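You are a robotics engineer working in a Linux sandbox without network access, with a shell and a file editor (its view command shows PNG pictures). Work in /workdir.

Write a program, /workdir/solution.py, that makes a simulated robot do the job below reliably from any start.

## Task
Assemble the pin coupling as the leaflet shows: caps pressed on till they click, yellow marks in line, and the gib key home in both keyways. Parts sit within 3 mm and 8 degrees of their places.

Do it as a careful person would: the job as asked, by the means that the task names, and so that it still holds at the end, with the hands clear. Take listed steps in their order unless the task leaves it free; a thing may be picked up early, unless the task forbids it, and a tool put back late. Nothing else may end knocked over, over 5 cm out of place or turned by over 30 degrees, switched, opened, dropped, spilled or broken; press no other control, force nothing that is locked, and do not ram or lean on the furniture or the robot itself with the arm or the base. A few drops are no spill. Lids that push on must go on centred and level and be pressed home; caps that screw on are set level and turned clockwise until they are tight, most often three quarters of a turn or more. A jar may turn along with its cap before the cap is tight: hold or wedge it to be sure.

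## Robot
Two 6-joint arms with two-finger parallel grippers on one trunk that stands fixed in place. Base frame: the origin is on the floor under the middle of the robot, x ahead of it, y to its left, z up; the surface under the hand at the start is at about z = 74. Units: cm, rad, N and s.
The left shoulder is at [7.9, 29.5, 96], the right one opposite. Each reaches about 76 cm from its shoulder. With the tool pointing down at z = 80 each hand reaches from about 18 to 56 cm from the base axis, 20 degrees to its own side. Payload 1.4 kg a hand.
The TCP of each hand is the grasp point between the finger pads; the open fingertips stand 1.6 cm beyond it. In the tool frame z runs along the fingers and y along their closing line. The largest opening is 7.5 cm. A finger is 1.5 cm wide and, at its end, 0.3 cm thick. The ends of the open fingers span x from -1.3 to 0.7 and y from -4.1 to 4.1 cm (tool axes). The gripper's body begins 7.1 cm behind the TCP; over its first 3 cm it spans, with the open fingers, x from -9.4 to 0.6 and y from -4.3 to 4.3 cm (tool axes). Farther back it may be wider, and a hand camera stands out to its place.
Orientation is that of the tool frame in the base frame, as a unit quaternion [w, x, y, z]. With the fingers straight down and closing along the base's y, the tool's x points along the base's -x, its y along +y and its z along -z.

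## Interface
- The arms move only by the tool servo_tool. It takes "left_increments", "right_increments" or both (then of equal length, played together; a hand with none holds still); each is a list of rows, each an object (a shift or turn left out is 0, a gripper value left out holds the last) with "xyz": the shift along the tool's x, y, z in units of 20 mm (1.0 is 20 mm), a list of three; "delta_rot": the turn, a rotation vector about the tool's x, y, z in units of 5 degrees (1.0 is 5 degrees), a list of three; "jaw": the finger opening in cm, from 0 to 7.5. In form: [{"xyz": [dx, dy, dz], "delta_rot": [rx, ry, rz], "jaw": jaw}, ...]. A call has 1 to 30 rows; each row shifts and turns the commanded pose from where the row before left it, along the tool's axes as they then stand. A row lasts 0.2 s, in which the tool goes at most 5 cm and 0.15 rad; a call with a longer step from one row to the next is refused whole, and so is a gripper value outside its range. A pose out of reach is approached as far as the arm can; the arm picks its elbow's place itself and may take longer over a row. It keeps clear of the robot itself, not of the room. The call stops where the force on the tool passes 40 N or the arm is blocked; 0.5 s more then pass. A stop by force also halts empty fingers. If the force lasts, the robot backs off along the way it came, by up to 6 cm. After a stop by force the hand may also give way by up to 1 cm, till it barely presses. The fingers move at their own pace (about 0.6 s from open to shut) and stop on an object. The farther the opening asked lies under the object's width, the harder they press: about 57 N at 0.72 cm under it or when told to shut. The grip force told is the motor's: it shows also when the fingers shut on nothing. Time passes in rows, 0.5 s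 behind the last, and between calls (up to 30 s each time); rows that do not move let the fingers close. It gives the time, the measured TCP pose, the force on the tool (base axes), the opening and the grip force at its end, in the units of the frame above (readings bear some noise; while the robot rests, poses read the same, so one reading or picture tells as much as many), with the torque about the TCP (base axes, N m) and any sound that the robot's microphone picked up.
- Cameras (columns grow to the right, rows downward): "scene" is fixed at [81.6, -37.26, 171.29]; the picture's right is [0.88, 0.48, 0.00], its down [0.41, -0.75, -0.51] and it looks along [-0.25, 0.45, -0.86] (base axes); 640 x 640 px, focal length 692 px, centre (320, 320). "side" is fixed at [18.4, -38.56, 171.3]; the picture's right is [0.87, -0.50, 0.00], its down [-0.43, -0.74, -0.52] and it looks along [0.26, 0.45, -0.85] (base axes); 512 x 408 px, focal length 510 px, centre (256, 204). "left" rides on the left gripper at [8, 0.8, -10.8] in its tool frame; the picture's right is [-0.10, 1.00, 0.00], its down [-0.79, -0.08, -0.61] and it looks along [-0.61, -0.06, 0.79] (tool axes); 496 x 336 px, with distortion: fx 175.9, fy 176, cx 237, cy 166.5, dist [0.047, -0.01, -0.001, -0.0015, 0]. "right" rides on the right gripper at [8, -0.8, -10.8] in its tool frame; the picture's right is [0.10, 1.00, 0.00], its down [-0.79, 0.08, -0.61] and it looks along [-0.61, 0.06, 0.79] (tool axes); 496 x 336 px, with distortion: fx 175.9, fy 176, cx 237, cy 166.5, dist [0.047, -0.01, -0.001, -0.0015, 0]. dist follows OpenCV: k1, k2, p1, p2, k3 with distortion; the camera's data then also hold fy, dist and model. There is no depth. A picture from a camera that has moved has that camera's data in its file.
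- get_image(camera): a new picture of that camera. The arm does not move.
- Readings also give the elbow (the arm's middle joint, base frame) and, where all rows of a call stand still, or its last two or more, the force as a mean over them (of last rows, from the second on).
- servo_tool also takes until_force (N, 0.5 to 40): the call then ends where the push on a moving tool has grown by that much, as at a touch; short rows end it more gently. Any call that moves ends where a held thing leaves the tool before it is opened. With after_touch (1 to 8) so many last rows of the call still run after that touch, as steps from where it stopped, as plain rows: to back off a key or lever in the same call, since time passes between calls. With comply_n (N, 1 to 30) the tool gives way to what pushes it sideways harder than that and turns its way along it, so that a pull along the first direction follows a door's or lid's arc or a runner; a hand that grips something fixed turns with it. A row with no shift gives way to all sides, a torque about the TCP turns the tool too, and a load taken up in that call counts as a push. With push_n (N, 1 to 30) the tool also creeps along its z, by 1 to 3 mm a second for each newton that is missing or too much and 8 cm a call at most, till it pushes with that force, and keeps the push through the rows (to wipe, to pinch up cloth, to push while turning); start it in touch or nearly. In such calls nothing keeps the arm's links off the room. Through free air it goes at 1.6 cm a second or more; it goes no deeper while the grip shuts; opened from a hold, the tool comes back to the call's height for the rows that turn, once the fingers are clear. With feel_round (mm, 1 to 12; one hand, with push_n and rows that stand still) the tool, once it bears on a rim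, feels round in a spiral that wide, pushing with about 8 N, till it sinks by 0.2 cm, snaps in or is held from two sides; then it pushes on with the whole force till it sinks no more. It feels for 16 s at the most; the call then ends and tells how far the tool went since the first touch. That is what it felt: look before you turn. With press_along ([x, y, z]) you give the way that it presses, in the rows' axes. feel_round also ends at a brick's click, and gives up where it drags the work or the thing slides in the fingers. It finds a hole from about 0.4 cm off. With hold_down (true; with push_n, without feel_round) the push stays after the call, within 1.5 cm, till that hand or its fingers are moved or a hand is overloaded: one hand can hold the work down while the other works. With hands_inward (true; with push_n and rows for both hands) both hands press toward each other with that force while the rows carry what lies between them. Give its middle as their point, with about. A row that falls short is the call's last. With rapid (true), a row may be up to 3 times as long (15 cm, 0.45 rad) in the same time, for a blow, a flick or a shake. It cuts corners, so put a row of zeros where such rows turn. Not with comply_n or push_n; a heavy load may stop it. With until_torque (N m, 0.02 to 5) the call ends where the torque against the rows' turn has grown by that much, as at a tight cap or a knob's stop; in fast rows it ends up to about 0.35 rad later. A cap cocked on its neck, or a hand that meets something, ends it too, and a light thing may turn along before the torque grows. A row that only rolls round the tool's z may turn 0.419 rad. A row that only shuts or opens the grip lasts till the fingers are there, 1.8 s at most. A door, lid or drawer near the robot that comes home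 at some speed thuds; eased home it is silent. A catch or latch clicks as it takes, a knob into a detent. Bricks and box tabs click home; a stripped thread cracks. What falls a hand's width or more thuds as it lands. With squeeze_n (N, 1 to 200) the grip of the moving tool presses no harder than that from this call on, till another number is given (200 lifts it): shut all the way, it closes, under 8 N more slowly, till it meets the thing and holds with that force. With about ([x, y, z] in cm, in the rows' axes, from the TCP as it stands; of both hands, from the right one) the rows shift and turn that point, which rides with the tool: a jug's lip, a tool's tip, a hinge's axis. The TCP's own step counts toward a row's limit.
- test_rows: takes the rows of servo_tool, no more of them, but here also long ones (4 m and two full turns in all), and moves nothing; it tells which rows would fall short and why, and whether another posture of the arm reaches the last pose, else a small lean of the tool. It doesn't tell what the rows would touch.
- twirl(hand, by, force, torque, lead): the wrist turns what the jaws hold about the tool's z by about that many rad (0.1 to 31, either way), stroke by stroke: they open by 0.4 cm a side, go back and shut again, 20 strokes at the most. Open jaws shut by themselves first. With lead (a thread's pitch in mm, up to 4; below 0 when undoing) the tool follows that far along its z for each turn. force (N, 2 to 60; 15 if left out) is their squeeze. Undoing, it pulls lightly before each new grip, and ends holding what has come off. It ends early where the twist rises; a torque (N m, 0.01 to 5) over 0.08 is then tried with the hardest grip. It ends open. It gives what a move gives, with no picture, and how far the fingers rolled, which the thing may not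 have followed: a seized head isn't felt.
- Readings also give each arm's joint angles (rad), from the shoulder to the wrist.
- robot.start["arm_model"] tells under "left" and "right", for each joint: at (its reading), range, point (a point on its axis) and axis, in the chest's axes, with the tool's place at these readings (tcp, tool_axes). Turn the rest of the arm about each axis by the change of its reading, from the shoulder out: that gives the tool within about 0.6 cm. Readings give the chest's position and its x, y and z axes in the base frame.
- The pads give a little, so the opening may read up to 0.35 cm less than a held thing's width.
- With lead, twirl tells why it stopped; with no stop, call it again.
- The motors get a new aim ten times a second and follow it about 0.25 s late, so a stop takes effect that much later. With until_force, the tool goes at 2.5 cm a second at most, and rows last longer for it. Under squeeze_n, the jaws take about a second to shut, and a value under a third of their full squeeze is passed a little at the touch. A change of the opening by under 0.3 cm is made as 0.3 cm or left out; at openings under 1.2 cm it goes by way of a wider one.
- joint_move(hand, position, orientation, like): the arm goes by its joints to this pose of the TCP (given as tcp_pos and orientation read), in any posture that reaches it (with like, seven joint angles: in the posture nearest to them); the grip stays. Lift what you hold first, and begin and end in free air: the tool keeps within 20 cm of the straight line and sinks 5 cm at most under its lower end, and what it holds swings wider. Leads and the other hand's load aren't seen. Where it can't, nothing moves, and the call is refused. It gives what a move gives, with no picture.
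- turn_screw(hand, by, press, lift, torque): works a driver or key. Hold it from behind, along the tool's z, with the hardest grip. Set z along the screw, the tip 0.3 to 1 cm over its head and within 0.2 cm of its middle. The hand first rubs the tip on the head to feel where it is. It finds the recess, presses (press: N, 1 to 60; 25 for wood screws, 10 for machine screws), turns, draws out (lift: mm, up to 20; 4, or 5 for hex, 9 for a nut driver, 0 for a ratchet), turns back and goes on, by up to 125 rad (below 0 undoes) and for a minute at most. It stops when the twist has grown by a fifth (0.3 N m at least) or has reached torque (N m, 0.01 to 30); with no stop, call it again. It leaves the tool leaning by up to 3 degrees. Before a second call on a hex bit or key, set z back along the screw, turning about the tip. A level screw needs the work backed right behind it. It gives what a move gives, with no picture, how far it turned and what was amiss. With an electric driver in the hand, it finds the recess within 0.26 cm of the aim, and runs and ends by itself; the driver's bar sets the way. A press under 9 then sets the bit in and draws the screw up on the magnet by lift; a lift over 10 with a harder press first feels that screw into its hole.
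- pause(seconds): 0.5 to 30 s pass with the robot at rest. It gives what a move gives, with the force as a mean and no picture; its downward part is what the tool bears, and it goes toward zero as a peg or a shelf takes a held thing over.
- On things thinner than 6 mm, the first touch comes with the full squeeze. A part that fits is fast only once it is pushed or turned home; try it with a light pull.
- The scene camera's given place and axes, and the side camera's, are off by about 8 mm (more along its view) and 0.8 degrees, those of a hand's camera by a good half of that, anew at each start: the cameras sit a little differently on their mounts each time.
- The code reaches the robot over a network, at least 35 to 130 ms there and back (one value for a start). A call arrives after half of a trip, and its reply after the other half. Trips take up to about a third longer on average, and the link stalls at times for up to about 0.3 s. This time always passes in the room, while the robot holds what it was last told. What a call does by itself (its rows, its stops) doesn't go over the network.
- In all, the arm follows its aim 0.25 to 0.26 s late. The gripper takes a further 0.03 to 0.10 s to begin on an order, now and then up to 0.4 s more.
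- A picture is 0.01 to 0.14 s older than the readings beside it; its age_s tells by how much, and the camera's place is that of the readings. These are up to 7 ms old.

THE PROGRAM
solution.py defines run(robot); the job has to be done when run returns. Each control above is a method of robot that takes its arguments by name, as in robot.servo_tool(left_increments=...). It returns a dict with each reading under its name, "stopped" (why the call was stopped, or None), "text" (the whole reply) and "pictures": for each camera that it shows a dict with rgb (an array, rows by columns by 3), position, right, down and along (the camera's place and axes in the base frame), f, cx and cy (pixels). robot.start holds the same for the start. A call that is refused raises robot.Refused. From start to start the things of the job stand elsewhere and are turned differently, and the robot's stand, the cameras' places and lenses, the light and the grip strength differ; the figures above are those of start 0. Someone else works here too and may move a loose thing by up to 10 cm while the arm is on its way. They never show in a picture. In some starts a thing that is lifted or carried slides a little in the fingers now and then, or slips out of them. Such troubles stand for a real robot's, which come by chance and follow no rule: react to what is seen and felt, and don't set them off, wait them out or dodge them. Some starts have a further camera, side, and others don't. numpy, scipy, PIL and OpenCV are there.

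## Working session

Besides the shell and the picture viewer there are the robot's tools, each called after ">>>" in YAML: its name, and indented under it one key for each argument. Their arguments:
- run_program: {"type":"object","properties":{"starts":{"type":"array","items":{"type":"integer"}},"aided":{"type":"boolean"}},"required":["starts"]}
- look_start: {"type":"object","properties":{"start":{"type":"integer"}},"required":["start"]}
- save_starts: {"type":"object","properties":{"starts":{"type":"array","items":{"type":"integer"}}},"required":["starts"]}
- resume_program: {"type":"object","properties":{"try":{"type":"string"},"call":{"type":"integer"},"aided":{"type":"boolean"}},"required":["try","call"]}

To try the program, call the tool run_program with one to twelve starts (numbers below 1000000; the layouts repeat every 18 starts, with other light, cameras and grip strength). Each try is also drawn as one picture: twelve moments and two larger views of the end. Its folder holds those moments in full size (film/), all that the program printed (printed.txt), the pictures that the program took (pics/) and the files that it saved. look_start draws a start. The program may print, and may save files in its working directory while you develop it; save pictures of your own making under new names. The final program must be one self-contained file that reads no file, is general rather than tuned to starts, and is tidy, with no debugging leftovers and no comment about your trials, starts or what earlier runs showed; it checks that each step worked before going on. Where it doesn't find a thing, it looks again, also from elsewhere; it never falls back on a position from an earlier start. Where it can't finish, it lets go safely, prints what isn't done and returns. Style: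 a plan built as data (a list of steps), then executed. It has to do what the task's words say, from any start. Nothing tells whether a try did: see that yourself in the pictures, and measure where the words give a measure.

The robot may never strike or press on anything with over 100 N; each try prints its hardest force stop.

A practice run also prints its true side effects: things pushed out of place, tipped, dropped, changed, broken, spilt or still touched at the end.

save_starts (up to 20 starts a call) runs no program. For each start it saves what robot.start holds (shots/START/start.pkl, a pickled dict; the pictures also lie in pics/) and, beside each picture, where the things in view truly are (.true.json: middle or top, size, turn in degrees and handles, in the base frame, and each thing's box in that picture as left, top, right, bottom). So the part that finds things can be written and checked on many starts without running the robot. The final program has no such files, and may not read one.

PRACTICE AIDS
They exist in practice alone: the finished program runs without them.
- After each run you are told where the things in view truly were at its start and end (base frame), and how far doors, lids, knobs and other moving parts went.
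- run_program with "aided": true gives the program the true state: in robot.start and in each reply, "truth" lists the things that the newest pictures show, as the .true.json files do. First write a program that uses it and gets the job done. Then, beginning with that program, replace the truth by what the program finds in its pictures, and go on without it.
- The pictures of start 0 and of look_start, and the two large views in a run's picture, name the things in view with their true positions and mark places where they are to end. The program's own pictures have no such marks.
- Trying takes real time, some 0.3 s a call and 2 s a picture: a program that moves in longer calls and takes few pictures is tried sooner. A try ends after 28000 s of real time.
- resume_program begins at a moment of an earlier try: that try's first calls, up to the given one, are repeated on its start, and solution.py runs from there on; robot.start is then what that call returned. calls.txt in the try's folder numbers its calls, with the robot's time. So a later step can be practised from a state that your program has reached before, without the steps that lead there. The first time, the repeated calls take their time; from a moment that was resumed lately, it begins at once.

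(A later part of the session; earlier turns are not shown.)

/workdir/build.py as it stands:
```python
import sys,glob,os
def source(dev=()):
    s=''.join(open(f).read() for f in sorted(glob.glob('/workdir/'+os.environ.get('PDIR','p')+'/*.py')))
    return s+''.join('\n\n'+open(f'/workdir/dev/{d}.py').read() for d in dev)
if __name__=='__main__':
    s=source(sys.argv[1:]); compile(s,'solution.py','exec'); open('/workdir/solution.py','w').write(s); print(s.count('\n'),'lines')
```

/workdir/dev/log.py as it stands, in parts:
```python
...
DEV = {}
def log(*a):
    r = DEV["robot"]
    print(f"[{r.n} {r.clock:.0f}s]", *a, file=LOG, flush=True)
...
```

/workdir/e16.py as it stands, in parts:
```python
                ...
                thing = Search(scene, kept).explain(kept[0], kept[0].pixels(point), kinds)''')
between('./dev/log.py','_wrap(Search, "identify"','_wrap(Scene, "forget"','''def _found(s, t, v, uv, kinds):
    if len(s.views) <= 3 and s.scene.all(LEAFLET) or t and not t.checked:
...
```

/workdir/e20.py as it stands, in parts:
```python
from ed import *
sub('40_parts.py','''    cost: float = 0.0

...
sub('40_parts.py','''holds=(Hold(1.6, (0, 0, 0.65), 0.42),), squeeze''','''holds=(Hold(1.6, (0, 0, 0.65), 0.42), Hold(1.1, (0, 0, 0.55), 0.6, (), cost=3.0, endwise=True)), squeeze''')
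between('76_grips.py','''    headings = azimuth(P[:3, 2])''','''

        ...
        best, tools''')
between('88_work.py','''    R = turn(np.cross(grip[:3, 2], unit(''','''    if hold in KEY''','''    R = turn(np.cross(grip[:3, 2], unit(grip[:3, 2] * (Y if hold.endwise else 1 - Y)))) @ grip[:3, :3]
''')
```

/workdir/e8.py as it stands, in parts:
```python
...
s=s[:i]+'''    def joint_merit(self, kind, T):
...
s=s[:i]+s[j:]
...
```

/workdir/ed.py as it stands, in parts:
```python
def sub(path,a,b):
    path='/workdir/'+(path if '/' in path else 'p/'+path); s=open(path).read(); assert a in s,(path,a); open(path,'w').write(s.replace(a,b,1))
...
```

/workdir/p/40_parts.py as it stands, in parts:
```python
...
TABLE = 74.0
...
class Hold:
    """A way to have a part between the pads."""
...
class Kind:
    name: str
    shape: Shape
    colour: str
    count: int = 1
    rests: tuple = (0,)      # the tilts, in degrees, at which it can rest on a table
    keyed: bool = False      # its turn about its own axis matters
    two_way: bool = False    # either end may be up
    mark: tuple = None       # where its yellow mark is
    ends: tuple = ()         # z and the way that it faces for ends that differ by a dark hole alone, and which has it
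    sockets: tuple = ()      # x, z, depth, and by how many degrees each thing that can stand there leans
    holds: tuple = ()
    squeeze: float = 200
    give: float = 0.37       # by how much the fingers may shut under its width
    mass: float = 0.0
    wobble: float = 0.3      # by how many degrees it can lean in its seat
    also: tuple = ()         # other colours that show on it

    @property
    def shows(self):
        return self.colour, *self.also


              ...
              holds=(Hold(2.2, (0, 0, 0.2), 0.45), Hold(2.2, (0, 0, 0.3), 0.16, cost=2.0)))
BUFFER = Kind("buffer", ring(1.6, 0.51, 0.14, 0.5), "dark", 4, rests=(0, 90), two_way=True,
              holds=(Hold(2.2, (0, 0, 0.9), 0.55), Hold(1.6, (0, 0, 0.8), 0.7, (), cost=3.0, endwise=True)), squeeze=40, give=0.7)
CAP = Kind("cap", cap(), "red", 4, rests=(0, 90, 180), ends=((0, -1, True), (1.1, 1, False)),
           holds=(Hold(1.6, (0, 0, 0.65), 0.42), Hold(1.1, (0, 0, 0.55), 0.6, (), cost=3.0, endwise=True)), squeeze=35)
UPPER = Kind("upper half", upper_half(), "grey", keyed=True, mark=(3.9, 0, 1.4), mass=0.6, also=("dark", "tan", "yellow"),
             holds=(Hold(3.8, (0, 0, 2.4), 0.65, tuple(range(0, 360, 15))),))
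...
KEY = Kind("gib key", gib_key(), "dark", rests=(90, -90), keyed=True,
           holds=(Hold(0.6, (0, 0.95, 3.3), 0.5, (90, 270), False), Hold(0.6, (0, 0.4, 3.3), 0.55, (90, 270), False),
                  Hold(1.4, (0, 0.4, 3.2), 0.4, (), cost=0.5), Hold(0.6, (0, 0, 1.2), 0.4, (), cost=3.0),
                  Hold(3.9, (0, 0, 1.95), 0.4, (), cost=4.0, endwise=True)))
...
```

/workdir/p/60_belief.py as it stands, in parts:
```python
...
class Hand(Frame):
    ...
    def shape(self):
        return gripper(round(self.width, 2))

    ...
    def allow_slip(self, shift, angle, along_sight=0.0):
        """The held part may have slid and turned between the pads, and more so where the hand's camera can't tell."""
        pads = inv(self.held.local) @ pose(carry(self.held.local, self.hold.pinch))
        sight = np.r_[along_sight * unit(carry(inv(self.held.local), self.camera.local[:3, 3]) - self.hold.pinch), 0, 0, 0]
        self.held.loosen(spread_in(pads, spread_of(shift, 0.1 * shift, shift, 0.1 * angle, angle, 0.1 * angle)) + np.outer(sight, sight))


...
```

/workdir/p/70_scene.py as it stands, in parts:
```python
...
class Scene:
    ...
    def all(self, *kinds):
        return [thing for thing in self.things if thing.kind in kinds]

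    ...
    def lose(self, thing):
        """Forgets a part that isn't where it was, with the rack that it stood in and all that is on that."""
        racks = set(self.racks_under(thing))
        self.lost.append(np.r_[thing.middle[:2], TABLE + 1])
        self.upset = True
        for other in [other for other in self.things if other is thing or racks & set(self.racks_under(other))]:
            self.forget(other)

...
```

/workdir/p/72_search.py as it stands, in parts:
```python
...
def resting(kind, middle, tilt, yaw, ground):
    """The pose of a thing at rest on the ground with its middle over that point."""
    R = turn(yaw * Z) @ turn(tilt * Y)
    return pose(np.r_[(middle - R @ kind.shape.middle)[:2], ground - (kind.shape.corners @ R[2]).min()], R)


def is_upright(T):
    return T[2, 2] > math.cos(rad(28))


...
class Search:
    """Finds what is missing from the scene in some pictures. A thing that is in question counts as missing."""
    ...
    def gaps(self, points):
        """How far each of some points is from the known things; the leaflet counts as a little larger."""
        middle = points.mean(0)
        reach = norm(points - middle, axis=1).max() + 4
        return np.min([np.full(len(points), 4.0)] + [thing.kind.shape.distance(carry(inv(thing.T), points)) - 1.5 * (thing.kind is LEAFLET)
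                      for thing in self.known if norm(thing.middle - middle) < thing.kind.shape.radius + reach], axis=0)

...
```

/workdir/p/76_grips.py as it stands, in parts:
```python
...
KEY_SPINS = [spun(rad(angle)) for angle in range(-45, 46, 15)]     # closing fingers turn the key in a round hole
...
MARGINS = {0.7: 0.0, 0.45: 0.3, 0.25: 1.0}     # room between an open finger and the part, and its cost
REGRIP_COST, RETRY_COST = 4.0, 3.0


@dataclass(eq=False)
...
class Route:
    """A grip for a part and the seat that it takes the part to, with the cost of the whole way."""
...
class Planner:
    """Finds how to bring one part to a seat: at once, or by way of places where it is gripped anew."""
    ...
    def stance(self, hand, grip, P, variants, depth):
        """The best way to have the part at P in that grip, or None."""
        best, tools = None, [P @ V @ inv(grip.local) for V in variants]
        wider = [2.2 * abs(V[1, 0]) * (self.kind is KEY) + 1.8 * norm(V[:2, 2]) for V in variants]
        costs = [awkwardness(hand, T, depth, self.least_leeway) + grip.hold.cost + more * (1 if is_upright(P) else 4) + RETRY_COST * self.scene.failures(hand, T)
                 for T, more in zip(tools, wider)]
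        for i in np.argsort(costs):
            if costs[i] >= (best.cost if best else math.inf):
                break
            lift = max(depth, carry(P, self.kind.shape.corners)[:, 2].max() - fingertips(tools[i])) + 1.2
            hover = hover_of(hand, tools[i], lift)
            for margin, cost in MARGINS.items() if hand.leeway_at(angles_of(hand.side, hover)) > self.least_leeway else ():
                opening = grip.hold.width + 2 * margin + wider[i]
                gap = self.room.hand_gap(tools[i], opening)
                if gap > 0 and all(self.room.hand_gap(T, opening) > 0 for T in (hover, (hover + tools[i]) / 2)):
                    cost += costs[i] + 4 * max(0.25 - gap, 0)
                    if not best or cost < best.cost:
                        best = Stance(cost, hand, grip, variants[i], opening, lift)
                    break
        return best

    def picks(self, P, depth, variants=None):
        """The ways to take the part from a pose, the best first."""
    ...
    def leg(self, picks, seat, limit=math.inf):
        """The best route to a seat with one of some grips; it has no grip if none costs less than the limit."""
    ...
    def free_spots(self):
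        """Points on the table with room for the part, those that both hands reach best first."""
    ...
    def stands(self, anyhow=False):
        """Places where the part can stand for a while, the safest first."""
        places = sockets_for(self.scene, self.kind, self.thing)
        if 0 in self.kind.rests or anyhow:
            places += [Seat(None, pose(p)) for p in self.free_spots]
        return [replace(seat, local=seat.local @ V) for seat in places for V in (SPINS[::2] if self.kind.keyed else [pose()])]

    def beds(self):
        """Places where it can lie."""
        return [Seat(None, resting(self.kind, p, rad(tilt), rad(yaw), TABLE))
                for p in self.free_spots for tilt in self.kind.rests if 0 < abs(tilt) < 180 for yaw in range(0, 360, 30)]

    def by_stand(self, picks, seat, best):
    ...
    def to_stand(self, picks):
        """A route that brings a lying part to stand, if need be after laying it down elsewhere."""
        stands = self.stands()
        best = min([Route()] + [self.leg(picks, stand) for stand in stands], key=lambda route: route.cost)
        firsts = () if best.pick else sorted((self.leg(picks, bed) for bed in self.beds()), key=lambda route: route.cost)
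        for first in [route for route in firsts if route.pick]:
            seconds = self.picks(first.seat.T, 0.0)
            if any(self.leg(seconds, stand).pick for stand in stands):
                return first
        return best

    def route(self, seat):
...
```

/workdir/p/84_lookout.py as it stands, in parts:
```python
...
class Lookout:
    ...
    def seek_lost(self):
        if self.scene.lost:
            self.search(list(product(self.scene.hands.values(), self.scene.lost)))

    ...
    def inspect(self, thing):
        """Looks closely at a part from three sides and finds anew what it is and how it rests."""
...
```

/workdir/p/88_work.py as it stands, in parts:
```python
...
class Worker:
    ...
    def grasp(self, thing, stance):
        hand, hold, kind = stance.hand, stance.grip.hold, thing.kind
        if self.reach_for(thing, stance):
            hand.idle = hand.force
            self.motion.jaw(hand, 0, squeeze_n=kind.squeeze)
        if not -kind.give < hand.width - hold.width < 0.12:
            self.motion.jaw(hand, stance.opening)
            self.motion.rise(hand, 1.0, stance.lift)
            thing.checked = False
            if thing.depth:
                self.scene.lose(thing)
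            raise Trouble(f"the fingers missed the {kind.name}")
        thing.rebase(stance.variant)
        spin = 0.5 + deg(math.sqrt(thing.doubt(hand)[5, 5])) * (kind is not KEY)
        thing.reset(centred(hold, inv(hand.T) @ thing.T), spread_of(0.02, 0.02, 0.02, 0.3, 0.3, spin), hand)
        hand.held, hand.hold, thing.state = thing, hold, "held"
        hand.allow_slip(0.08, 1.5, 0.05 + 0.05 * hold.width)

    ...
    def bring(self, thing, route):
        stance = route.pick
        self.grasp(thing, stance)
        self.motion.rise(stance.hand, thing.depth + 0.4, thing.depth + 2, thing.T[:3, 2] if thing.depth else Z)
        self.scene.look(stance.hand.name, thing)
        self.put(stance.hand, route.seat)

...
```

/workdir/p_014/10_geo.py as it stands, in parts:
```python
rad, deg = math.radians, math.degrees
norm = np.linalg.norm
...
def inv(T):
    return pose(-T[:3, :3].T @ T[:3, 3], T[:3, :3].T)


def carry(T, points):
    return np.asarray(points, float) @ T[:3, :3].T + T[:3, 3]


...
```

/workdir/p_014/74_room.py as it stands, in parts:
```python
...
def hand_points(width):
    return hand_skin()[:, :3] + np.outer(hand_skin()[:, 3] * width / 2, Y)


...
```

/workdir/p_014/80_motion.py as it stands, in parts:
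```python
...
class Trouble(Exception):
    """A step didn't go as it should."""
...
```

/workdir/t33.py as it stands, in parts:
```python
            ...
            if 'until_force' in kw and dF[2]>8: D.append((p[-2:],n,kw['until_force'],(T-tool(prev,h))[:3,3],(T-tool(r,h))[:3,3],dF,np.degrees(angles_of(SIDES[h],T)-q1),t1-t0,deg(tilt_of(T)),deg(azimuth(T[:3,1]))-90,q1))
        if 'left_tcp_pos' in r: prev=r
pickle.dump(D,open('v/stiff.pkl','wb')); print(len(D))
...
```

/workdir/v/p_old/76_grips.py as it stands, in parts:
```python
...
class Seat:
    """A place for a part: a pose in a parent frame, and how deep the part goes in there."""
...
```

```bash
cd /workdir && cat > e21.py <<'EOF'
from ed import *
sub('76_grips.py', '''        best, tools = None, [P @ V @ inv(grip.local) for V in variants]
        wider =''', '''        best, tools = None, P @ np.array(variants) @ inv(grip.local)
        clear = (tools[:, 2, :3] @ hand_points(grip.hold.width).T + tools[:, 2, 3:]).min(1) > TABLE
        tools, variants = tools[clear], list(compress(variants, clear))
        wider =''')
sub('76_grips.py', '''    def beds(self):
        """Places where it can lie."""
        return [Seat(None, resting(self.kind, p, rad(tilt), rad(yaw), TABLE))
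                for p in self.free_spots for tilt in self.kind.rests if 0 < abs(tilt) < 180 for yaw in range(0, 360, 30)]
''', '''    def on_table(self, tilts, spots):
        return [Seat(None, resting(self.kind, p, rad(tilt), rad(yaw), TABLE)) for p in spots for tilt in tilts for yaw in range(0, 360, 30)]

    def beds(self):
        """Places where it can lie, or from which it falls on its side."""
        tilts = [tilt for tilt in self.kind.rests if 0 < abs(tilt) < 180] + [90 + TIPPED] * (180 in self.kind.rests)
        return self.on_table(tilts, self.free_spots)
''')
sub('76_grips.py', '''        stands = self.stands()
        best = min([Route()] + [self.leg(picks, stand) for stand in stands], key=lambda route: route.cost)
        firsts = () if best.pick else sorted((self.leg(picks, bed) for bed in self.beds()), key=lambda route: route.cost)
        for first in [route for route in firsts if route.pick]:
            seconds = self.picks(first.seat.T, 0.0)
            if any(self.leg(seconds, stand).pick for stand in stands):
                return first
        return best
''', '''        stands = self.stands() + self.on_table([TIPPED] * self.kind.squat, self.free_spots[:3])
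        best = Route()
        for stand in stands:
            best = min(best, self.leg(picks, stand, best.cost), key=lambda route: route.cost)
        firsts = () if best.pick else sorted((self.leg(picks[:30], bed) for bed in self.beds()), key=lambda route: route.cost)
        for first in [route for route in firsts[:20] if route.pick]:
            seconds = self.picks(first.seat.T, 0.0)
            if any(self.leg(seconds, stand).pick for stand in stands):
                return first
        return best
''')
sub('76_grips.py', '''REGRIP_COST, RETRY_COST = 4.0, 3.0
''', '''REGRIP_COST, RETRY_COST = 4.0, 3.0
TIPPED = 29     # degrees from which a squat part falls back to rest
''')
sub('40_parts.py', '''    two_way: bool = False    # either end may be up
''', '''    two_way: bool = False    # either end may be up
    squat: bool = False      # let go of at a slant, it comes to stand
''')
sub('40_parts.py', '''rests=(0, 90), two_way=True,
              holds=(Hold(2.2, (0, 0, 0.9)''', '''rests=(0, 90), two_way=True, squat=True,
              holds=(Hold(2.2, (0, 0, 0.9)''')
sub('40_parts.py', '''rests=(0, 90, 180), ends=''', '''rests=(0, 90, 180), squat=True, ends=''')
EOF
python3 e21.py; cat p/00_head.py; cat ed.py
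```

```text
"""Assembles the pin coupling in the leaflet's order.

One Kalman filter holds the poses of all things and cameras and the arms' own errors. It is fed by
fitting the things' outlines to the pictures. Each part is gripped, lined up over its seat by sight,
pushed home and looked at again before the next step. Lengths are in cm, angles in rad.
"""
import math
from contextlib import contextmanager
from dataclasses import dataclass, replace
from functools import cached_property, lru_cache
from itertools import islice, permutations, product, takewhile

import cv2
import numpy as np
from scipy.linalg import block_diag
from scipy.ndimage import map_coordinates
from scipy.spatial import ConvexHull
from scipy.spatial.distance import cdist
from scipy.spatial.transform import Rotation

def sub(path,a,b):
    path='/workdir/'+(path if '/' in path else 'p/'+path); s=open(path).read(); assert a in s,(path,a); open(path,'w').write(s.replace(a,b,1))
def between(path,a,b,new):
    path='/workdir/'+(path if '/' in path else 'p/'+path); s=open(path).read(); i=s.index(a); j=s.index(b,i) if b else len(s); open(path,'w').write(s[:i]+new+s[j:])
```

```bash
cd /workdir && sed -i 's/from itertools import islice/from itertools import compress, islice/' p/00_head.py && python3 build.py rec log snap goon && (timeout 500 python3 t76.py 8 cap@90 cap@180 & timeout 500 python3 t76.py 8 buffer@90 "centring piece@90" "centring piece@43"; wait)
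```

```text
2834 lines
buffer 90 7s D D D D D D D D
cap 90 16s B D B D x(4:62,-23 g0.0) D D D
centring piece 90 45s S S S S B B S B
centring piece 43 5s D D D D D D D D
cap 180 58s B' B B B x(4:62,-23 g0.0) B B B
```

```bash
cd /workdir && (timeout 560 python3 t76.py 24 pin shaft cap@90 buffer washer & timeout 560 python3 t76.py 24 "gib key" cap@180 "centring piece@90"; wait)
```

```text
gib key  33s B B S S B B x(6:62,5 g2.9) B B B S S B S B B B B S S B x(21:60,-2 g0.7) S x(23:64,-1 g4.0)
pin  73s D B D D B D D B D B B B B" D D B B D B B D D B D
shaft  49s B S B S S B S B S S S S S S S" S S S S B' S S S S
cap 180 162s B' B B B x(4:62,-23 g0.0) B B B B B B B B B B B B B B B B B B B
cap 90 75s B D B D x(4:62,-23 g0.0) D D D D D B B' B D D B B D B D B B D B"
buffer  27s D D D D D D D D D D D D D D D D D D D D B D D D
washer  23s D D D D D D D D D D D D D D D D D D D D D x(21:59,-0 g0.1) D D
centring piece 90 105s S S S S B B S B B S B S B S S B B B B S S B B S
```

```bash
cd /workdir && cat p/60_belief.py p/70_scene.py && cat dev/log.py dev/goon.py dev/short.py dev/snap.py && cat build.py
```

```text
# ---------------------------------------------------------------- what is known, and how well

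class Belief:
    """The joint covariance of the errors of all frames."""

    def __init__(self):
        self.P, self.members, self.stamp = np.zeros((0, 0)), [], 0

    def add(self, member, spread):
        member.at = len(self.P) + np.arange(len(spread))
        self.P = block_diag(self.P, spread)
        self.members.append(member)

    def drop(self, member):
        self.members.remove(member)
        self.P = np.delete(np.delete(self.P, member.at, 0), member.at, 1)
        for other in self.members:
            if other.at[0] > member.at[0]:
                other.at = other.at - len(member.at)

    def loosen(self, at, spread, keep=1.0):
        self.P[at] *= np.reshape(keep, (-1, 1))
        self.P[:, at] *= keep
        self.P[np.ix_(at, at)] += spread

    def recast(self, at, A):
        """These errors are A times all the errors from now on."""
        self.P[at] = A @ self.P
        self.P[:, at] = self.P @ A.T

    def absorb(self, A, H, g):
        """Learns that H A errors = g, where H is the information."""
        PA = self.P @ A.T
        gain = PA @ np.linalg.inv(np.eye(len(H)) + H @ A @ PA)
        self.P -= gain @ H @ PA.T
        self.P = (self.P + self.P.T) / 2
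        errors = gain @ g
        for member in self.members:
            member.correct(errors[member.at])
        self.stamp += 1


class Frame:
    """A pose in a parent frame, or in the base frame if there is none."""

    def __init__(self, belief, local, spread, parent=None):
        self.belief, self.local, self.parent, self.stamp = belief, local, parent, None
        belief.add(self, spread)

    @property
    def T(self):
        if self.stamp != self.belief.stamp:
            self.world, self.stamp = self.locate(), self.belief.stamp
        return self.world

    def locate(self):
        return self.parent.T @ self.local if self.parent else self.local

    def correct(self, errors):
        self.local = self.local @ twist(errors)

    def rates(self):
        """The twist in the base frame that each error gives this frame."""
        J = self.parent.rates() if self.parent else np.zeros((6, len(self.belief.P)))
        J[:, self.at] += adjoint(self.T)
        return J

    def rates_from(self, other):
        """The same in its own frame, as seen from another."""
        return adjoint(inv(self.T)) @ (self.rates() - (other.rates() if other else 0))

    def doubt(self, other=None):
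        A = self.rates_from(other)
        return A @ self.belief.P @ A.T

    def attach(self, parent):
        """From now on it moves with that parent."""
        self.belief.recast(self.at, self.rates_from(parent))
        self.local, self.parent = inv(parent.T) @ self.T if parent else self.T, parent

    def copy(self):
        """A frame that stays where this one is now."""
        twin = Frame(self.belief, self.T, np.zeros((6, 6)))
        self.belief.recast(twin.at, self.rates_from(None))
        return twin

    def loosen(self, spread):
        self.belief.loosen(self.at, spread)

    def rebase(self, V):
        """The pose V in this frame is the frame from now on."""
        self.belief.recast(self.at, adjoint(inv(V)) @ np.eye(len(self.belief.P))[self.at])
        self.local = self.local @ V
        self.belief.stamp += 1

    def reset(self, local, spread, parent=None):
        """Forgets what was known of it."""
        self.belief.loosen(self.at, spread, 0.0)
        self.local, self.parent = local, parent
        self.belief.stamp += 1


class Thing(Frame):
    def __init__(self, belief, kind, local, spread, parent=None):
        super().__init__(belief, local, spread, parent)
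        self.kind, self.state, self.merit = kind, "loose" if kind.holds else "fixed", 0.0
        self.turn_known = kind is not SHAFT
        self.checked = False     # whether it is sure how it rests
        self.depth = 0.0         # how far it has to be lifted to come free

    @property
    def middle(self):
        return carry(self.T, self.kind.shape.middle)


DRIFT = np.radians([0.1, 0.12, 0.15, 0.25, 0.25, 0.25])     # how far each joint strays from the model with posture
JITTER = np.radians([0.11, 0.06, 0.06, 0.09, 0.08, 0.08])   # and from one move to the next
PLAY = np.radians([0.11, 0, 0, 0, 0, 0])                    # how far its link trails its reading
LAG = np.radians([0.03, 0.2, 0.07, 0.21, 0.2, 0.2])         # and its reading its command


class Hand(Frame):
    """The true tool frame of one arm. Its errors: 6 joint offsets, 4 sags and 6 passing joint errors."""

    def __init__(self, belief, name, reply):
        super().__init__(belief, None, np.diag(np.r_[np.radians([2] * 6 + [1.2] * 4), DRIFT] ** 2))
        self.name, self.side = name, SIDES[name]
        self.errors, self.play, self.lag, self.finger_looks = np.zeros(16), np.zeros(6), np.zeros(6), 0
        self.held, self.hold = None, None
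        self.read(reply)
        self.idle = self.force     # what the force reads while nothing pushes on the hand
        self.camera = Frame(belief, mount_of(self.side), spread_of(0.3, 0.3, 0.7, 0.45, 0.45, 0.45), self)

    def read(self, reply):
        w, x, y, z = reply[self.name + "_orientation"]
        tool = pose(reply[self.name + "_tcp_pos"], Rotation.from_quat([x, y, z, w]).as_matrix())
        self.q, self.width = angles_of(self.side, tool), reply[self.name + "_grip_width"]
        self.force, self.squeeze = np.array(reply[self.name + "_ft_force"]), reply[self.name + "_finger_force"]
        self.shares = self.shares_at(self.q)
        self.belief.stamp += 1

    def shares_at(self, q):
        """How each of the arm's errors adds to each joint's angle."""
        tool, places, axes = chain(self.side, q)
        rates = sag_rates(places, axes, tool, self.held.kind.mass if self.held else 0.0)
        return np.c_[np.eye(6), np.eye(6)[:, 1:5] * rates, np.eye(6)]

    @property
    def true_q(self):
        return self.q + self.shares @ self.errors - self.play

    def locate(self):
        tool, self.places, self.axes = chain(self.side, self.true_q)
        return tool

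    def correct(self, errors):
        self.errors = self.errors + errors

    def rates(self):
        self.locate()
        J = np.zeros((6, len(self.belief.P)))
        J[:, self.at] = np.r_[np.cross(self.places, self.axes).T, self.axes.T] @ self.shares
        return J

    def stir(self, travel, strain=1.0):
        """After a move in which the joints went that far, the passing errors are known less well."""
        keep = 0.97 * math.exp(-norm(travel) / 0.6)
        self.errors[10:] *= keep
        self.belief.loosen(self.at[10:], np.diag((1 - keep ** 2) * DRIFT ** 2 + (strain * JITTER) ** 2), keep)
        self.belief.stamp += 1

    def reading_for(self, q):
        """What the joints read, but for their play, when they truly stand at q."""
        return q - self.shares_at(q - self.shares @ self.errors) @ self.errors

    def leeway_at(self, q):
        """How far from their limits the joints read when they truly stand at q."""
        return leeway(q - self.shares @ self.errors)

    @property
    def shape(self):
        return gripper(round(self.width, 2))

    def grips(self, hold):
        return 0.7 * hold.width - 0.2 < self.width < hold.width + 0.3

    def balls(self, q=None):
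        """The balls round the arm at true joint angles, and round where its readings then put it."""
        q = self.true_q if q is None else q
        return np.array([arm_balls(self.side, q), arm_balls(self.side, q - self.shares @ self.errors)])

    def allow_slip(self, shift, angle, along_sight=0.0):
        """The held part may have slid and turned between the pads, and more so where the hand's camera can't tell."""
        pads = inv(self.held.local) @ pose(carry(self.held.local, self.hold.pinch))
        sight = np.r_[along_sight * unit(carry(inv(self.held.local), self.camera.local[:3, 3]) - self.hold.pinch), 0, 0, 0]
        self.held.loosen(spread_in(pads, spread_of(shift, 0.1 * shift, shift, 0.1 * angle, angle, 0.1 * angle)) + np.outer(sight, sight))


def arm_balls(side, q):
    """Balls that take in an arm: x, y, z and radius."""
    tool, places, axes = chain(side, q)
    links = [(places[1], places[2], 4.5), (places[2], places[3], 5.5), (places[3], places[4], 5.0),
             (places[4], carry(tool, (-4.4, 0, -7)), 5.5)]
    balls = [np.r_[a + (b - a) * s, r] for a, b, r in links for s in np.linspace(0, 1, int(norm(b - a) / 4) + 2)]
    hand = [(-1.5, 0, -2, 3.8), (-4.4, 4, -6.5, 4.5), (-4.4, -4, -6.5, 4.5), (3.5, 0, -12, 1.8), (8.4, 0, -11.8, 2.5)]
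    balls.append(np.r_[places[4] + WRIST_MOTOR * axes[4], 3.5])
    return np.array(balls + [np.r_[carry(tool, b[:3]), b[3]] for b in hand])


def arm_shape(side, q):
    """An arm's links, the motor on its wrist and its camera, roughly, in the base frame."""
    tool, places, axes = chain(side, q)
    star = np.vstack([np.eye(3), -np.eye(3), unit(block((-1, 1), (-1, 1), (-1, 1)).corners)])
    links = [(a, b, 5.0) for a, b in zip(places[1:4], places[2:5])] + [(places[4], places[4] + WRIST_MOTOR * axes[4], 4.5)]
    return Shape(*[Hull(np.vstack([a + r * star, b + r * star])) for a, b, r in links],
                 *[Hull(carry(tool, solid.corners)) for solid in HAND_CAMERA])


# ---------------------------------------------------------------- the scene

FAIR_RATE, GOOD_RATE, FINGER_RATE, MOST_SURPRISE = 0.23, 0.35, 0.6, 30
POOR_MERIT, DOUBTFUL_MERIT, LEAST_MERIT, GOOD_MERIT = 0.6, 0.75, 0.9, 1.0
CLEAR_MERIT, FAIR_MERIT, SURE_MERIT = 1.15, 1.25, 1.7


class Scene:
    """The things and the hands, kept up to date from pictures."""

    def __init__(self, robot):
        self.robot, self.belief, self.things, self.table_colours = robot, Belief(), [], {}
        self.ends = (-56.0, 56.0)     # how far the table is known to go to the right and to the left
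        self.bare = np.zeros((0, 3))  # points at which the table's top was seen
        self.lost = []                # and near which parts went missing
        self.upset = False            # whether any has so far
        self.empty = []               # points at which a close look showed no part
        self.shunned = []             # hands and tool poses with which the present step went wrong
        self.begun = []               # kinds and seats: where that step may have left a part
        self.hands = {name: Hand(self.belief, name, robot.start) for name in SIDES}
        self.cameras = {name: hand.camera for name, hand in self.hands.items()}
        for name, picture in robot.start["pictures"].items():
            if name not in self.cameras:
                axes = Rotation.from_matrix(np.c_[picture["right"], picture["down"], picture["along"]])
                self.cameras[name] = Frame(self.belief, pose(picture["position"], axes.as_matrix()),
                                           spread_of(0.7, 0.7, 1.3, 0.7, 0.7, 0.7))

    def all(self, *kinds):
        return [thing for thing in self.things if thing.kind in kinds]

    def doubts(self, thing):
        """How many reasons there are not to count on a thing."""
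        troubles = sum(norm(T[:3, 3] - thing.middle) < 3 for _, T in self.shunned) * (thing.state == "loose")
        return 0 if thing.state in ("held", "seated") else troubles + (thing.merit < FAIR_MERIT)

    def lacks(self, kinds):
        return [kind for kind in kinds if sum(not self.doubts(thing) for thing in self.all(kind)) < kind.count]

    def add(self, kind, local, spread, parent=None):
        self.things.append(Thing(self.belief, kind, local, spread, parent))
        return self.things[-1]

    def on(self, thing):
        return [other for other in self.things if other.parent is thing]

    def forget(self, thing):
        for other in self.on(thing):
            other.attach(None)
        self.things.remove(thing)
        self.belief.drop(thing)

    def racks_under(self, thing):
        return [rack for rack in self.all(*RACKS) if rack.kind.shape.distance(carry(inv(rack.T), [thing.T[:3, 3]]))[0] < 0.5]

    def lose(self, thing):
        """Forgets a part that isn't where it was, with the rack that it stood in and all that is on that."""
        racks = set(self.racks_under(thing))
        self.lost.append(np.r_[thing.middle[:2], TABLE + 1])
        self.upset = True
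        for other in [other for other in self.things if other is thing or racks & set(self.racks_under(other))]:
            self.forget(other)

    def failures(self, hand, T):
        """How often the present step has gone wrong with a hand about a pose."""
        return sum(math.exp(-norm((T - there)[:3, 3] / 4) ** 2 - norm((T - there)[:3, :3] / 0.5) ** 2)
                   for who, there in self.shunned if who is hand)

    def ground_at(self, point):
        """The height of the large things' top at a point."""
        heights = [TABLE]
        for thing in self.all(UPPER, *FIXTURES):
            over = carry(inv(thing.T), [[*point[:2], TABLE + 50]])
            for solid in thing.kind.shape.solids:
                near, far = solid.span(over, -Z[None], 0)
                heights += [TABLE + 50 - near[0]] * bool(far[0] > near[0])
        return max(heights)

    def grounds(self, view, uv, height):
        """The heights of the surfaces on which a thing may stand whose middle, that high over them, shows there."""
        levels = TABLE + np.array([0, PLATE_TOP, 1.17, 1.4, 2.0, FLANGE_TOP, FLANGE_TOP + 2.4])
        return [z for z in levels if any(abs(self.ground_at(p) - z) < 0.11 for p in view.on_plane(uv + disc(3, 3), z + height))]

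    def placed(self, but=None):
        return [(thing.kind.shape, thing.T) for thing in self.things if thing is not but]

    def picture(self, camera, picture=None, keep=False):
        """Takes a picture. One to keep gets a frame of its own, which stays when the hand moves on."""
        frame = self.cameras[camera]
        view = View(picture or self.robot.get_image(camera=camera)["pictures"][camera], frame.copy() if keep else frame)
        shapes = [(hand.shape, hand.T) for hand in self.hands.values()]
        shapes += [(arm_shape(hand.side, hand.true_q), pose()) for name, hand in self.hands.items() if name != camera]
        view.robot = [(shape, inv(view.frame.T) @ T) for shape, T in shapes]
        view.balance(view.paint(shapes + self.placed(), 4), self.table_colours.get(camera))
        self.table_colours[camera] = view.table_colour
        return view

    def blockers(self, view, shape, T, but=None):
        return view.before(shape, T, self.placed(but) + view.robot_shapes())

    def sight(self, view, thing, spread=None):
        """Fits a thing in a picture, within its doubt or a smaller spread, and learns from the fit if it is sound."""
        shape, A = thing.kind.shape, thing.rates_from(view.frame)
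        fit = view.fit(shape, thing.T, A @ self.belief.P @ A.T if spread is None else spread, self.blockers(view, shape, thing.T, thing))
        if fit and fit.rate > (GOOD_RATE if fit.loose else FAIR_RATE) and fit.surprise < MOST_SURPRISE:
            self.belief.absorb(A, fit.H, fit.g)
            view.seen[thing] = fit
        return view.seen.get(thing)

    def sight_fingers(self, view, hand):
        """Learns where a hand's camera sits from its fingers, which at first may be well nearer or farther than told."""
        A = hand.rates_from(view.frame)
        starts = [shifted(hand.T, far * view.frame.T[:3, 2]) for far in ([0] if hand.finger_looks else np.arange(-2.4, 2, 0.6))]
        fits = [(view.fit(hand.shape, T, A @ self.belief.P @ A.T, []), T) for T in starts]
        rate, fit, T = max([(fit.rate, fit, T) for fit, T in fits if fit], key=first, default=(0, None, None))
        if rate > FINGER_RATE:
            self.belief.absorb(A, fit.H, fit.g + fit.H @ twist_of(inv(hand.T) @ T))
            hand.finger_looks += 1

    def mind_slide(self, view, hand):
        """Lets the held part slide up or down in the fingers if the hand's picture fits that clearly better."""
        thing, shape, slide = hand.held, hand.held.kind.shape, level_spread(hand.held.T, 0.05, 0.5, 0.5, 0.4)
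        blockers, spread = self.blockers(view, shape, thing.T, thing), thing.doubt(view.frame)
        stayed, slid = (view.fit(shape, thing.T, spread + more, blockers) for more in (0, slide))
        if stayed and slid and slid.rate > max(GOOD_RATE, stayed.rate + 0.15):
            thing.loosen(slide)
            hand.allow_slip(0.05, 1, 0.1)
            return True
        return False

    def near(self, point, reach):
        return [thing for thing in self.things if thing.kind.holds and norm(thing.middle - point) < reach]

    def look(self, camera, *wanted, keep=False):
        """Takes a picture and learns from the large things in it and from the wanted ones."""
        view, hand = self.picture(camera, keep=keep), self.hands.get(camera)
        if hand and not hand.held and hand.width > 1.2 and hand.finger_looks < 16:
            self.sight_fingers(view, hand)
        if hand and hand.held:
            self.mind_slide(view, hand)
        for thing in dict.fromkeys(self.all(BASE) + self.all(UPPER, *FIXTURES) + list(wanted)):
            if view.shows(view.pixels(carry(thing.T, thing.kind.shape.corners))).any():
                self.sight(view, thing)
        return view
LOG = open("log.txt", "a") if "OFFLINE" not in globals() else sys.stdout
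DEV = {}
def log(*a):
    r = DEV["robot"]
    print(f"[{r.n} {r.clock:.0f}s]", *a, file=LOG, flush=True)
def _wrap(cls, name, before=None, after=None):
    f = getattr(cls, name)
    def g(self, *a, **k):
        if before: before(self, *a, **k)
        r = f(self, *a, **k)
        if after: after(self, r, *a, **k)
        return r
    setattr(cls, name, g)
def _sig(t, o): return np.sqrt(np.diag(t.doubt(o)))[:3] * 10
def _st(T): return f"tilt {deg(tilt_of(T)):.0f} head {deg(wrap(azimuth(T[:3, 1]) - math.pi / 2)):.0f}"
_wrap(Worker, "grasp", before=lambda s, t, st: log("PICK", t.kind.name, t.T[:3, 3], "lying" * (not is_upright(t.T)), st.hand.name, _st(st.tool(t.T)), "open", round(st.opening, 2), "cost", round(st.cost, 1)),
      after=lambda s, r, t, st: log(" picked w", st.hand.width, "F", st.hand.squeeze, "grip err mm/deg", twist_of(inv(st.grip.local) @ t.local) * ([10] * 3 + [57.3] * 3)))
_wrap(Worker, "put", before=lambda s, h, seat: log("PUT", h.held.kind.name, seat.T[:3, 3], seat.rims, seat.parent and seat.parent.kind.name))
_wrap(Worker, "judge", after=lambda s, r, se, t, p: log(" judge", round(r, 2), [round(float(Search(s.scene, [v], t).worth()[0]), 2) for v in se], "at", offset(t, p) * 10, "lean", round(deg(angle_between(t.T[:3, 2], Z)))))
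_wrap(Worker, "insert", after=lambda s, r, h, *a, **k: log(" insert ->", r, k))
_wrap(Worker, "press_again", before=lambda s, t, seat: log("AGAIN", t.kind.name, offset(t, seat) * 10))
_wrap(Lookout, "confirm", after=lambda s, v, h, t, *a: log("  confirm", t.T[:3, 3], "rate/sur", t in v.seen and (round(float(v.seen[t].rate), 2), round(float(v.seen[t].surprise), 1)), "sig", _sig(t, h)))
_wrap(Lookout, "find_keyway", after=lambda s, r, t: log(" KEYWAY", round(deg(azimuth(t.T[:3, 1])), 1), "base", round(deg(azimuth(s.scene.all(BASE)[0].T[:3, 1])), 1)))
def _obs(s, views, h, seat, t):
    o = inv(seat.T) @ t.T
    log("  obs off", seat.T[:3, :3] @ o[:3, 3] * 10, "lean", round(deg(angle_between(o[:3, 2], Z)), 1), ("yaw %.1f" % deg(azimuth(o[:3, 0]))) * t.kind.keyed, "sig", _sig(t, seat.parent),
        " | ".join(" ".join(f"{x.kind.name[:3]}:{f.rate:.2f}/{f.surprise:.0f}" for x, f in v.seen.items() if x in (t, seat.parent) or x.kind is BASE) for v in views))
_wrap(Worker, "observe", after=_obs)
def _call(s, _, h, rows, **k):
    r = DEV["robot"].last
    extra = [l for l in r["text"].split("\n") if not l.split(":")[0].strip() in r and l.strip() and "joints allow" not in l]
    new = {k: v for k, v in r.items() if k not in DEV["robot"].start and k != "stopped" and "allow" not in k and "mean" not in k and "so far" not in k}
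    if r["stopped"] or extra or new or "push_n" in k: log("   STOP", k, str(r["stopped"])[:260].replace("the force on the tool changed by as much as was asked; the commanded pose now lies on the row's line, as far along as the tool got", "force"), "F", h.force - h.idle, [e[:200] for e in extra[:4] if e != r["stopped"]], new)
_wrap(Motion, "call", after=_call)
_wrap(Lookout, "watch", after=lambda s, r, h, T, *a: log("  watch from", s.motion.other(h).camera.T[:3, 3] - T[:3, 3], h.name, _st(T)))
def _things(s, r, *a, **k): log("SEARCHED", [(t.kind.name[:6], t.T[:2, 3].round().astype(int).tolist(), round(float(t.merit), 1)) for t in s.scene.things if t.state != "seated"])
_wrap(Lookout, "search", after=_things)
def _found(s, t, v, uv, kinds):
    if len(s.views) <= 3 and s.scene.all(LEAFLET) or t and not t.checked:
        log(" FOUND" if len(s.views) > 3 else " INSPECTED", t and (t.kind.name, t.middle, "axis", t.T[:3, 2], round(float(t.merit), 2), [round(float(v.seen[t].rate), 2) if t in v.seen else None for v in s.views[:3]]))
_wrap(Search, "explain", after=_found)
_wrap(Scene, "forget", before=lambda s, t: log("   forget", t.kind.name, t.T[:3, 3]))
_wrap(Scene, "mind_slide", after=lambda s, r, v, h: r and log("   SLIP", h.held.kind.name, "own" * (v.frame is h.camera)))
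_init = Trouble.__init__
Trouble.__init__ = lambda s, *a: (_init(s, *a), log("   TROUBLE", *a))[0]
if "STEPS" in globals(): PLAN = PLAN[:STEPS]
_SHARED = {f"{k.name}{i}": x for k in FIXTURES + PARTS + (LEAFLET,) for i, x in enumerate((k, *k.holds))}
_SHARED.update({c.__name__: c for c in (Worker, Scene, Motion, Lookout, Belief, Frame, Thing, Hand, Seat)})
def save_state(worker, done, path):
    p = pickle.Pickler(open(path, "wb")); ids = {id(v): k for k, v in _SHARED.items()}; ids[id(DEV["robot"])] = "robot"
    p.persistent_id = lambda o: ids.get(id(o)); p.dump((worker, done))
def load_state(f):
    p = pickle.Unpickler(f); p.persistent_load = lambda k: DEV["robot"] if k == "robot" else _SHARED[k]
    return p.load()
_carry = carry_out
def carry_out(worker, step, done):
    if step.name in done: return
    log("STEP", step.name)
    try:
        if "OFFLINE" not in globals(): save_state(worker, done, f"state_{DEV['robot'].n}_{step.name.replace(' ', '')}.pkl")
    except Exception as e: log("NOSTATE", repr(e))
    _carry(worker, step, done)
_run = run
def run(robot):
    DEV["robot"] = robot = Recorder(robot) if "OFFLINE" not in globals() else robot
    try:
        if "STATE" in globals():
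            import base64, io, zlib
            worker, done = load_state(io.BytesIO(zlib.decompress(base64.b64decode(STATE))))
            try:
                for step in PLAN: carry_out(worker, step, done)
            finally: worker.stand_down()
        else: _run(robot)
    except Exception as e:
        if type(e).__name__ == "End": raise
        log(traceback.format_exc()); print("EXC", repr(e))
_carry2, _failed = carry_out, []
def carry_out(worker, step, done):
    if step.on not in done or step.kind in _failed: return
    try: _carry2(worker, step, done)
    except Exception as e:
        if type(e).__name__ == "End": raise
        log("FAILED", step.name, traceback.format_exc() if not isinstance(e, GiveUp) else e); _failed.append(step.kind)
        worker.stand_down()
STEPS = 3
if "OFFLINE" not in globals():
    _look, _snaps = Scene.look, open("meta.pkl", "wb")
    def _hook(S, camera, *wanted, **k):
        before = {id(t): t.T.copy() for t in S.things}
        v = _look(S, camera, *wanted, **k)
        pickle.dump(dict(n=DEV["robot"].n, camera=camera, T=v.frame.T.copy(), colour=v.table_colour,
            things=[dict(kind=t.kind.name, T=t.T.copy(), before=before.get(id(t)), state=t.state, wanted=t in wanted, id=id(t), merit=t.merit, doubt=t.doubt(v.frame) if t in wanted or not t.kind.holds else None,
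                         fit=(v.shown(v.seen[t]), v.seen[t].rate, v.seen[t].surprise) if t in v.seen else None) for t in S.things],
            hands={n: dict(T=h.T.copy(), q=h.q.copy(), true_q=h.true_q.copy(), width=h.width, play=h.play.copy(), errors=h.errors.copy(), held=h.held and id(h.held), force=h.force) for n, h in S.hands.items()}), _snaps)
        _snaps.flush()
        return v
    Scene.look = _hook
import sys,glob,os
def source(dev=()):
    s=''.join(open(f).read() for f in sorted(glob.glob('/workdir/'+os.environ.get('PDIR','p')+'/*.py')))
    return s+''.join('\n\n'+open(f'/workdir/dev/{d}.py').read() for d in dev)
if __name__=='__main__':
    s=source(sys.argv[1:]); compile(s,'solution.py','exec'); open('/workdir/solution.py','w').write(s); print(s.count('\n'),'lines')
```

```bash
cd /workdir && cat > e22.py <<'EOF'
from ed import *
sub('88_work.py', '''        spin = 0.5 + deg(''', '''        slip = (0.08, 1.5) if is_upright(thing.T) else (0.15, 4.0)
        spin = 0.5 + deg(''')
sub('88_work.py', '''hand.allow_slip(0.08, 1.5, 0.05 + 0.05 * hold.width)''', '''hand.allow_slip(*slip, 0.05 + 0.05 * hold.width)''')
sub('./dev/log.py', '''_init = Trouble.__init__''', '''import builtins
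def print(*a, **k):
    if not k and a and isinstance(a[0], Exception) and not isinstance(a[0], (Trouble, GiveUp)): log("   ERROR", traceback.format_exc())
    builtins.print(*a, **k)
_init = Trouble.__init__''')
EOF
python3 e22.py
cat > dev/lay.py <<'EOF'
# Practice exercise: lay a part on its side at a random place, forget it, and let the normal step find and fit it.
PLAN = [s for s in PLAN if s.name in ("centring piece", "pin 1", "pin 2", "washer 1", "buffer 1", "cap 1", "washer 2", "buffer 2", "cap 2", "upper half", "shaft", "gib key")]
LAYS = {"centring piece": [(70,)], "pin 1": [(55,)], "pin 2": [(55,)], "buffer 1": [(68,)], "cap 1": [(68,)], "cap 2": [(68,), (148,)], "shaft": [(60,)], "gib key": [(55, -55)]}
def _lay(worker, kind, tilts, seat):
    S = worker.scene
    rng = np.random.default_rng(int(abs(S.robot.start["left_tcp_pos"][0]) * 1000) + len(S.things) + DEV["robot"].n)
    worker.lookout.seek_lost()
    loose = sorted([t for t in S.all(kind) if t.state == "loose"], key=lambda t: (is_upright(t.T), norm(t.middle - seat[:3, 3])))
    if not loose or (not is_upright(loose[0].T) and tilts[0] < 100): return
    thing = loose[0]
    if not thing.checked: worker.lookout.inspect(thing); return _lay(worker, kind, tilts, seat)
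    planner = Planner(S, thing); picks = planner.picks(thing.T, thing.depth, KEY_SPINS if kind is KEY else None)
    for _ in range(150):
        p = thing.middle + (seat[:3, 3] - thing.middle) * rng.uniform(.1, .9) + np.r_[rng.normal(0, 5, 2), 0]
        T = resting(kind, p, rad(rng.choice(tilts)), rng.uniform(0, 6.3), TABLE)
        if Search(S, [], thing).gaps(carry(T, kind.shape.skin)).min() > 0.8 and 24 < p[0] < 66:
            route = planner.leg(picks[:60], Seat(None, T))
            if route.pick:
                log("LAY", kind.name, p, "axis", T[:3, 2])
                worker.bring(thing, route)
                S.lose(thing)
                log("LAID")
                return
    log("NOLAY")
_carry3 = carry_out
def carry_out(worker, step, done):
    if step.on in done and step.name not in done:
        for tilts in LAYS.get(step.name, ()):
            try: _lay(worker, step.kind, tilts, done[step.on].T)
            except Exception as e:
                if type(e).__name__ == "End": raise
                log("LAYFAIL", repr(e) if isinstance(e, (Trouble, GiveUp)) else traceback.format_exc())
    _carry3(worker, step, done)
EOF
cat t10.py; cat dev/rec.py; cat t67.py
```

```text
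"blind dry run: planning and travel only"
exec(open('/workdir/t9.py').read().split("if __name__")[0])
import traceback,pickle
OFFLINE=True
V='-v' in sys.argv
class Dummy:
    class seen_t(dict):
        def __contains__(s,k): return True
        def __missing__(s,k): return Fit(k.T,k.T,0,0,1,0,False)
    def __init__(s): s.seen=Dummy.seen_t(); s.eye=np.zeros(3)
def dry(i):
    S=scene_of(i); rob=Fake(S.robot.start); S.robot=rob; rob.n=0; rob.clock=0; rob.pics=0
    st=rob.servo_tool; W=Worker.__new__(Worker); W.scene=S; W.motion=Motion(rob,S); W.lookout=Lookout(S,W.motion); rob.least=9
    def servo(**kw):
        n=[k for k in SIDES if k+'_increments' in kw][0]; h=S.hands[n]; assert 0<len(kw[n+'_increments'])<=30
        r=st(**kw); rob.n+=1; rob.clock=r['clock']; r['text']=''; r['stopped']=None; rob.last=r
        if r[n+'_grip_width']==0: r[n+'_grip_width']=rob.r[n+'_grip_width']=rob.hold.width
        if 'push_n' in kw: r['heard']='snap'
        rob.least=min(rob.least,balls_gap(S.hands['left'].balls(),S.hands['right'].balls()))
        return r
    rob.servo_tool=servo
    def look(*a,**k): rob.pics+=1; return Dummy()
    S.look=look; Search.worth=lambda s:(2,1); Search.rests_otherwise=lambda s:False; Search.joint_merit=lambda *a,**k:0; Lookout.survey=lambda s,swing=0:None
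    def grasp(t,stance): rob.hold=stance.grip.hold; Worker.grasp(W,t,stance)
    W.grasp=grasp
    def lower(hand,T,force,**k): return Motion.lower(W.motion,hand,shifted(T,Z) if hand.held else T,force,**k)
    W.motion.lower=lower
    W.lookout.find_keyway=lambda t:len(list(islice(W.lookout.circle(carry(t.T,(0,0,5.5))),3)))==3 or print('few views')
    DEV['robot']=rob
    base=S.all(BASE)[0]; done={'lower half':base}; t0=time.time(); bad=[]
    for step in PLAN:
        try: carry_out(W,step,done)
        except GiveUp as e:
            bad.append(f'{step.name}: {e}')
            for h in S.hands.values():
                if h.held: S.forget(h.held); h.held=None
            t=S.add(step.kind,pose(step.at),spread_of(.1,.1,.1,1,1,1),done[step.on]); t.state='seated'; done[step.name]=t
    W.stand_down()
    print(i,'cpu',round(time.time()-t0),'sim',round(rob.clock),'calls',rob.n,'pics',rob.pics,'apart',round(rob.least,1),bad,flush=True)
DEV={}
if V: exec(open('/workdir/dev/log.py').read())
for i in sys.argv[1:]:
    if i[0]!='-': dry(int(i))
import pickle, time, traceback, sys
np.set_printoptions(precision=2, suppress=True, linewidth=200)
class Recorder:
    def __init__(s, robot):
        s.robot, s.Refused, s.start, s.f = robot, robot.Refused, robot.start, open("rec.pkl", "wb")
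        s.n, s.clock = 0, 0
        s.put("start", {}, robot.start)
    def put(s, name, kw, r):
        r = dict(r)
        s.clock = r.get("clock", s.clock)
        if r.get("pictures"):
            r["pictures"] = {c: {**p, "rgb": cv2.imencode(".png", p["rgb"], [cv2.IMWRITE_PNG_COMPRESSION, 1])[1]} for c, p in r["pictures"].items()}
        pickle.dump((name, kw, r), s.f); s.f.flush()
    def __getattr__(s, name):
        def call(**kw):
            s.n += 1
            try:
                r = getattr(s.robot, name)(**kw)
            except s.Refused as e:
                s.put(name, kw, {"refused": str(e)}); raise
            s.put(name, kw, r); s.last = r
            return r
        return call
"replay the first survey with the present program; report against truth"
import sys,rp,io,time
from off import report,np,deg,twist_of,inv,mount_of,load,source
import off
for run in sys.argv[1:]:
    ns=rp.replay('runs/'+run,10**9,src=source(['rec','log']))
    rob=ns['ROBOT']; ns['DEV']['robot']=rob
    # tolerate a different number of moves: serve pictures by camera
    w=ns['Worker'](rob); sur=[]
    look=ns['Scene'].look
    def hook(S,c,*a,**k):
        v=look(S,c,*a,**k); sur.extend(f.surprise for t,f in v.seen.items() if c in S.hands); return v
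    ns['Scene'].look=hook
    t=time.time()
    try: ns['find_base'](w)
    except rp.End: print(run,'ended at',rob.n); continue
    truth=[]
    for _,_,r in load('runs/'+run)[:rob.n+1]:
        for x in r.get('truth') or []:
            if not any(o['name']==x['name'] and np.linalg.norm(np.subtract(o['centre'],x['centre']))<.3 for o in truth): truth.append(x)
    K={k.name:k for k in off.FIXTURES+off.PARTS+(off.LEAFLET,)}
    for th in w.scene.things: th.kind=K[th.kind.name]
    print(run[4:],'%.0fs'%(time.time()-t),'sur %.1f'%np.mean(sur),[h.finger_looks for h in w.scene.hands.values()],report(w.scene,truth),flush=True)
```

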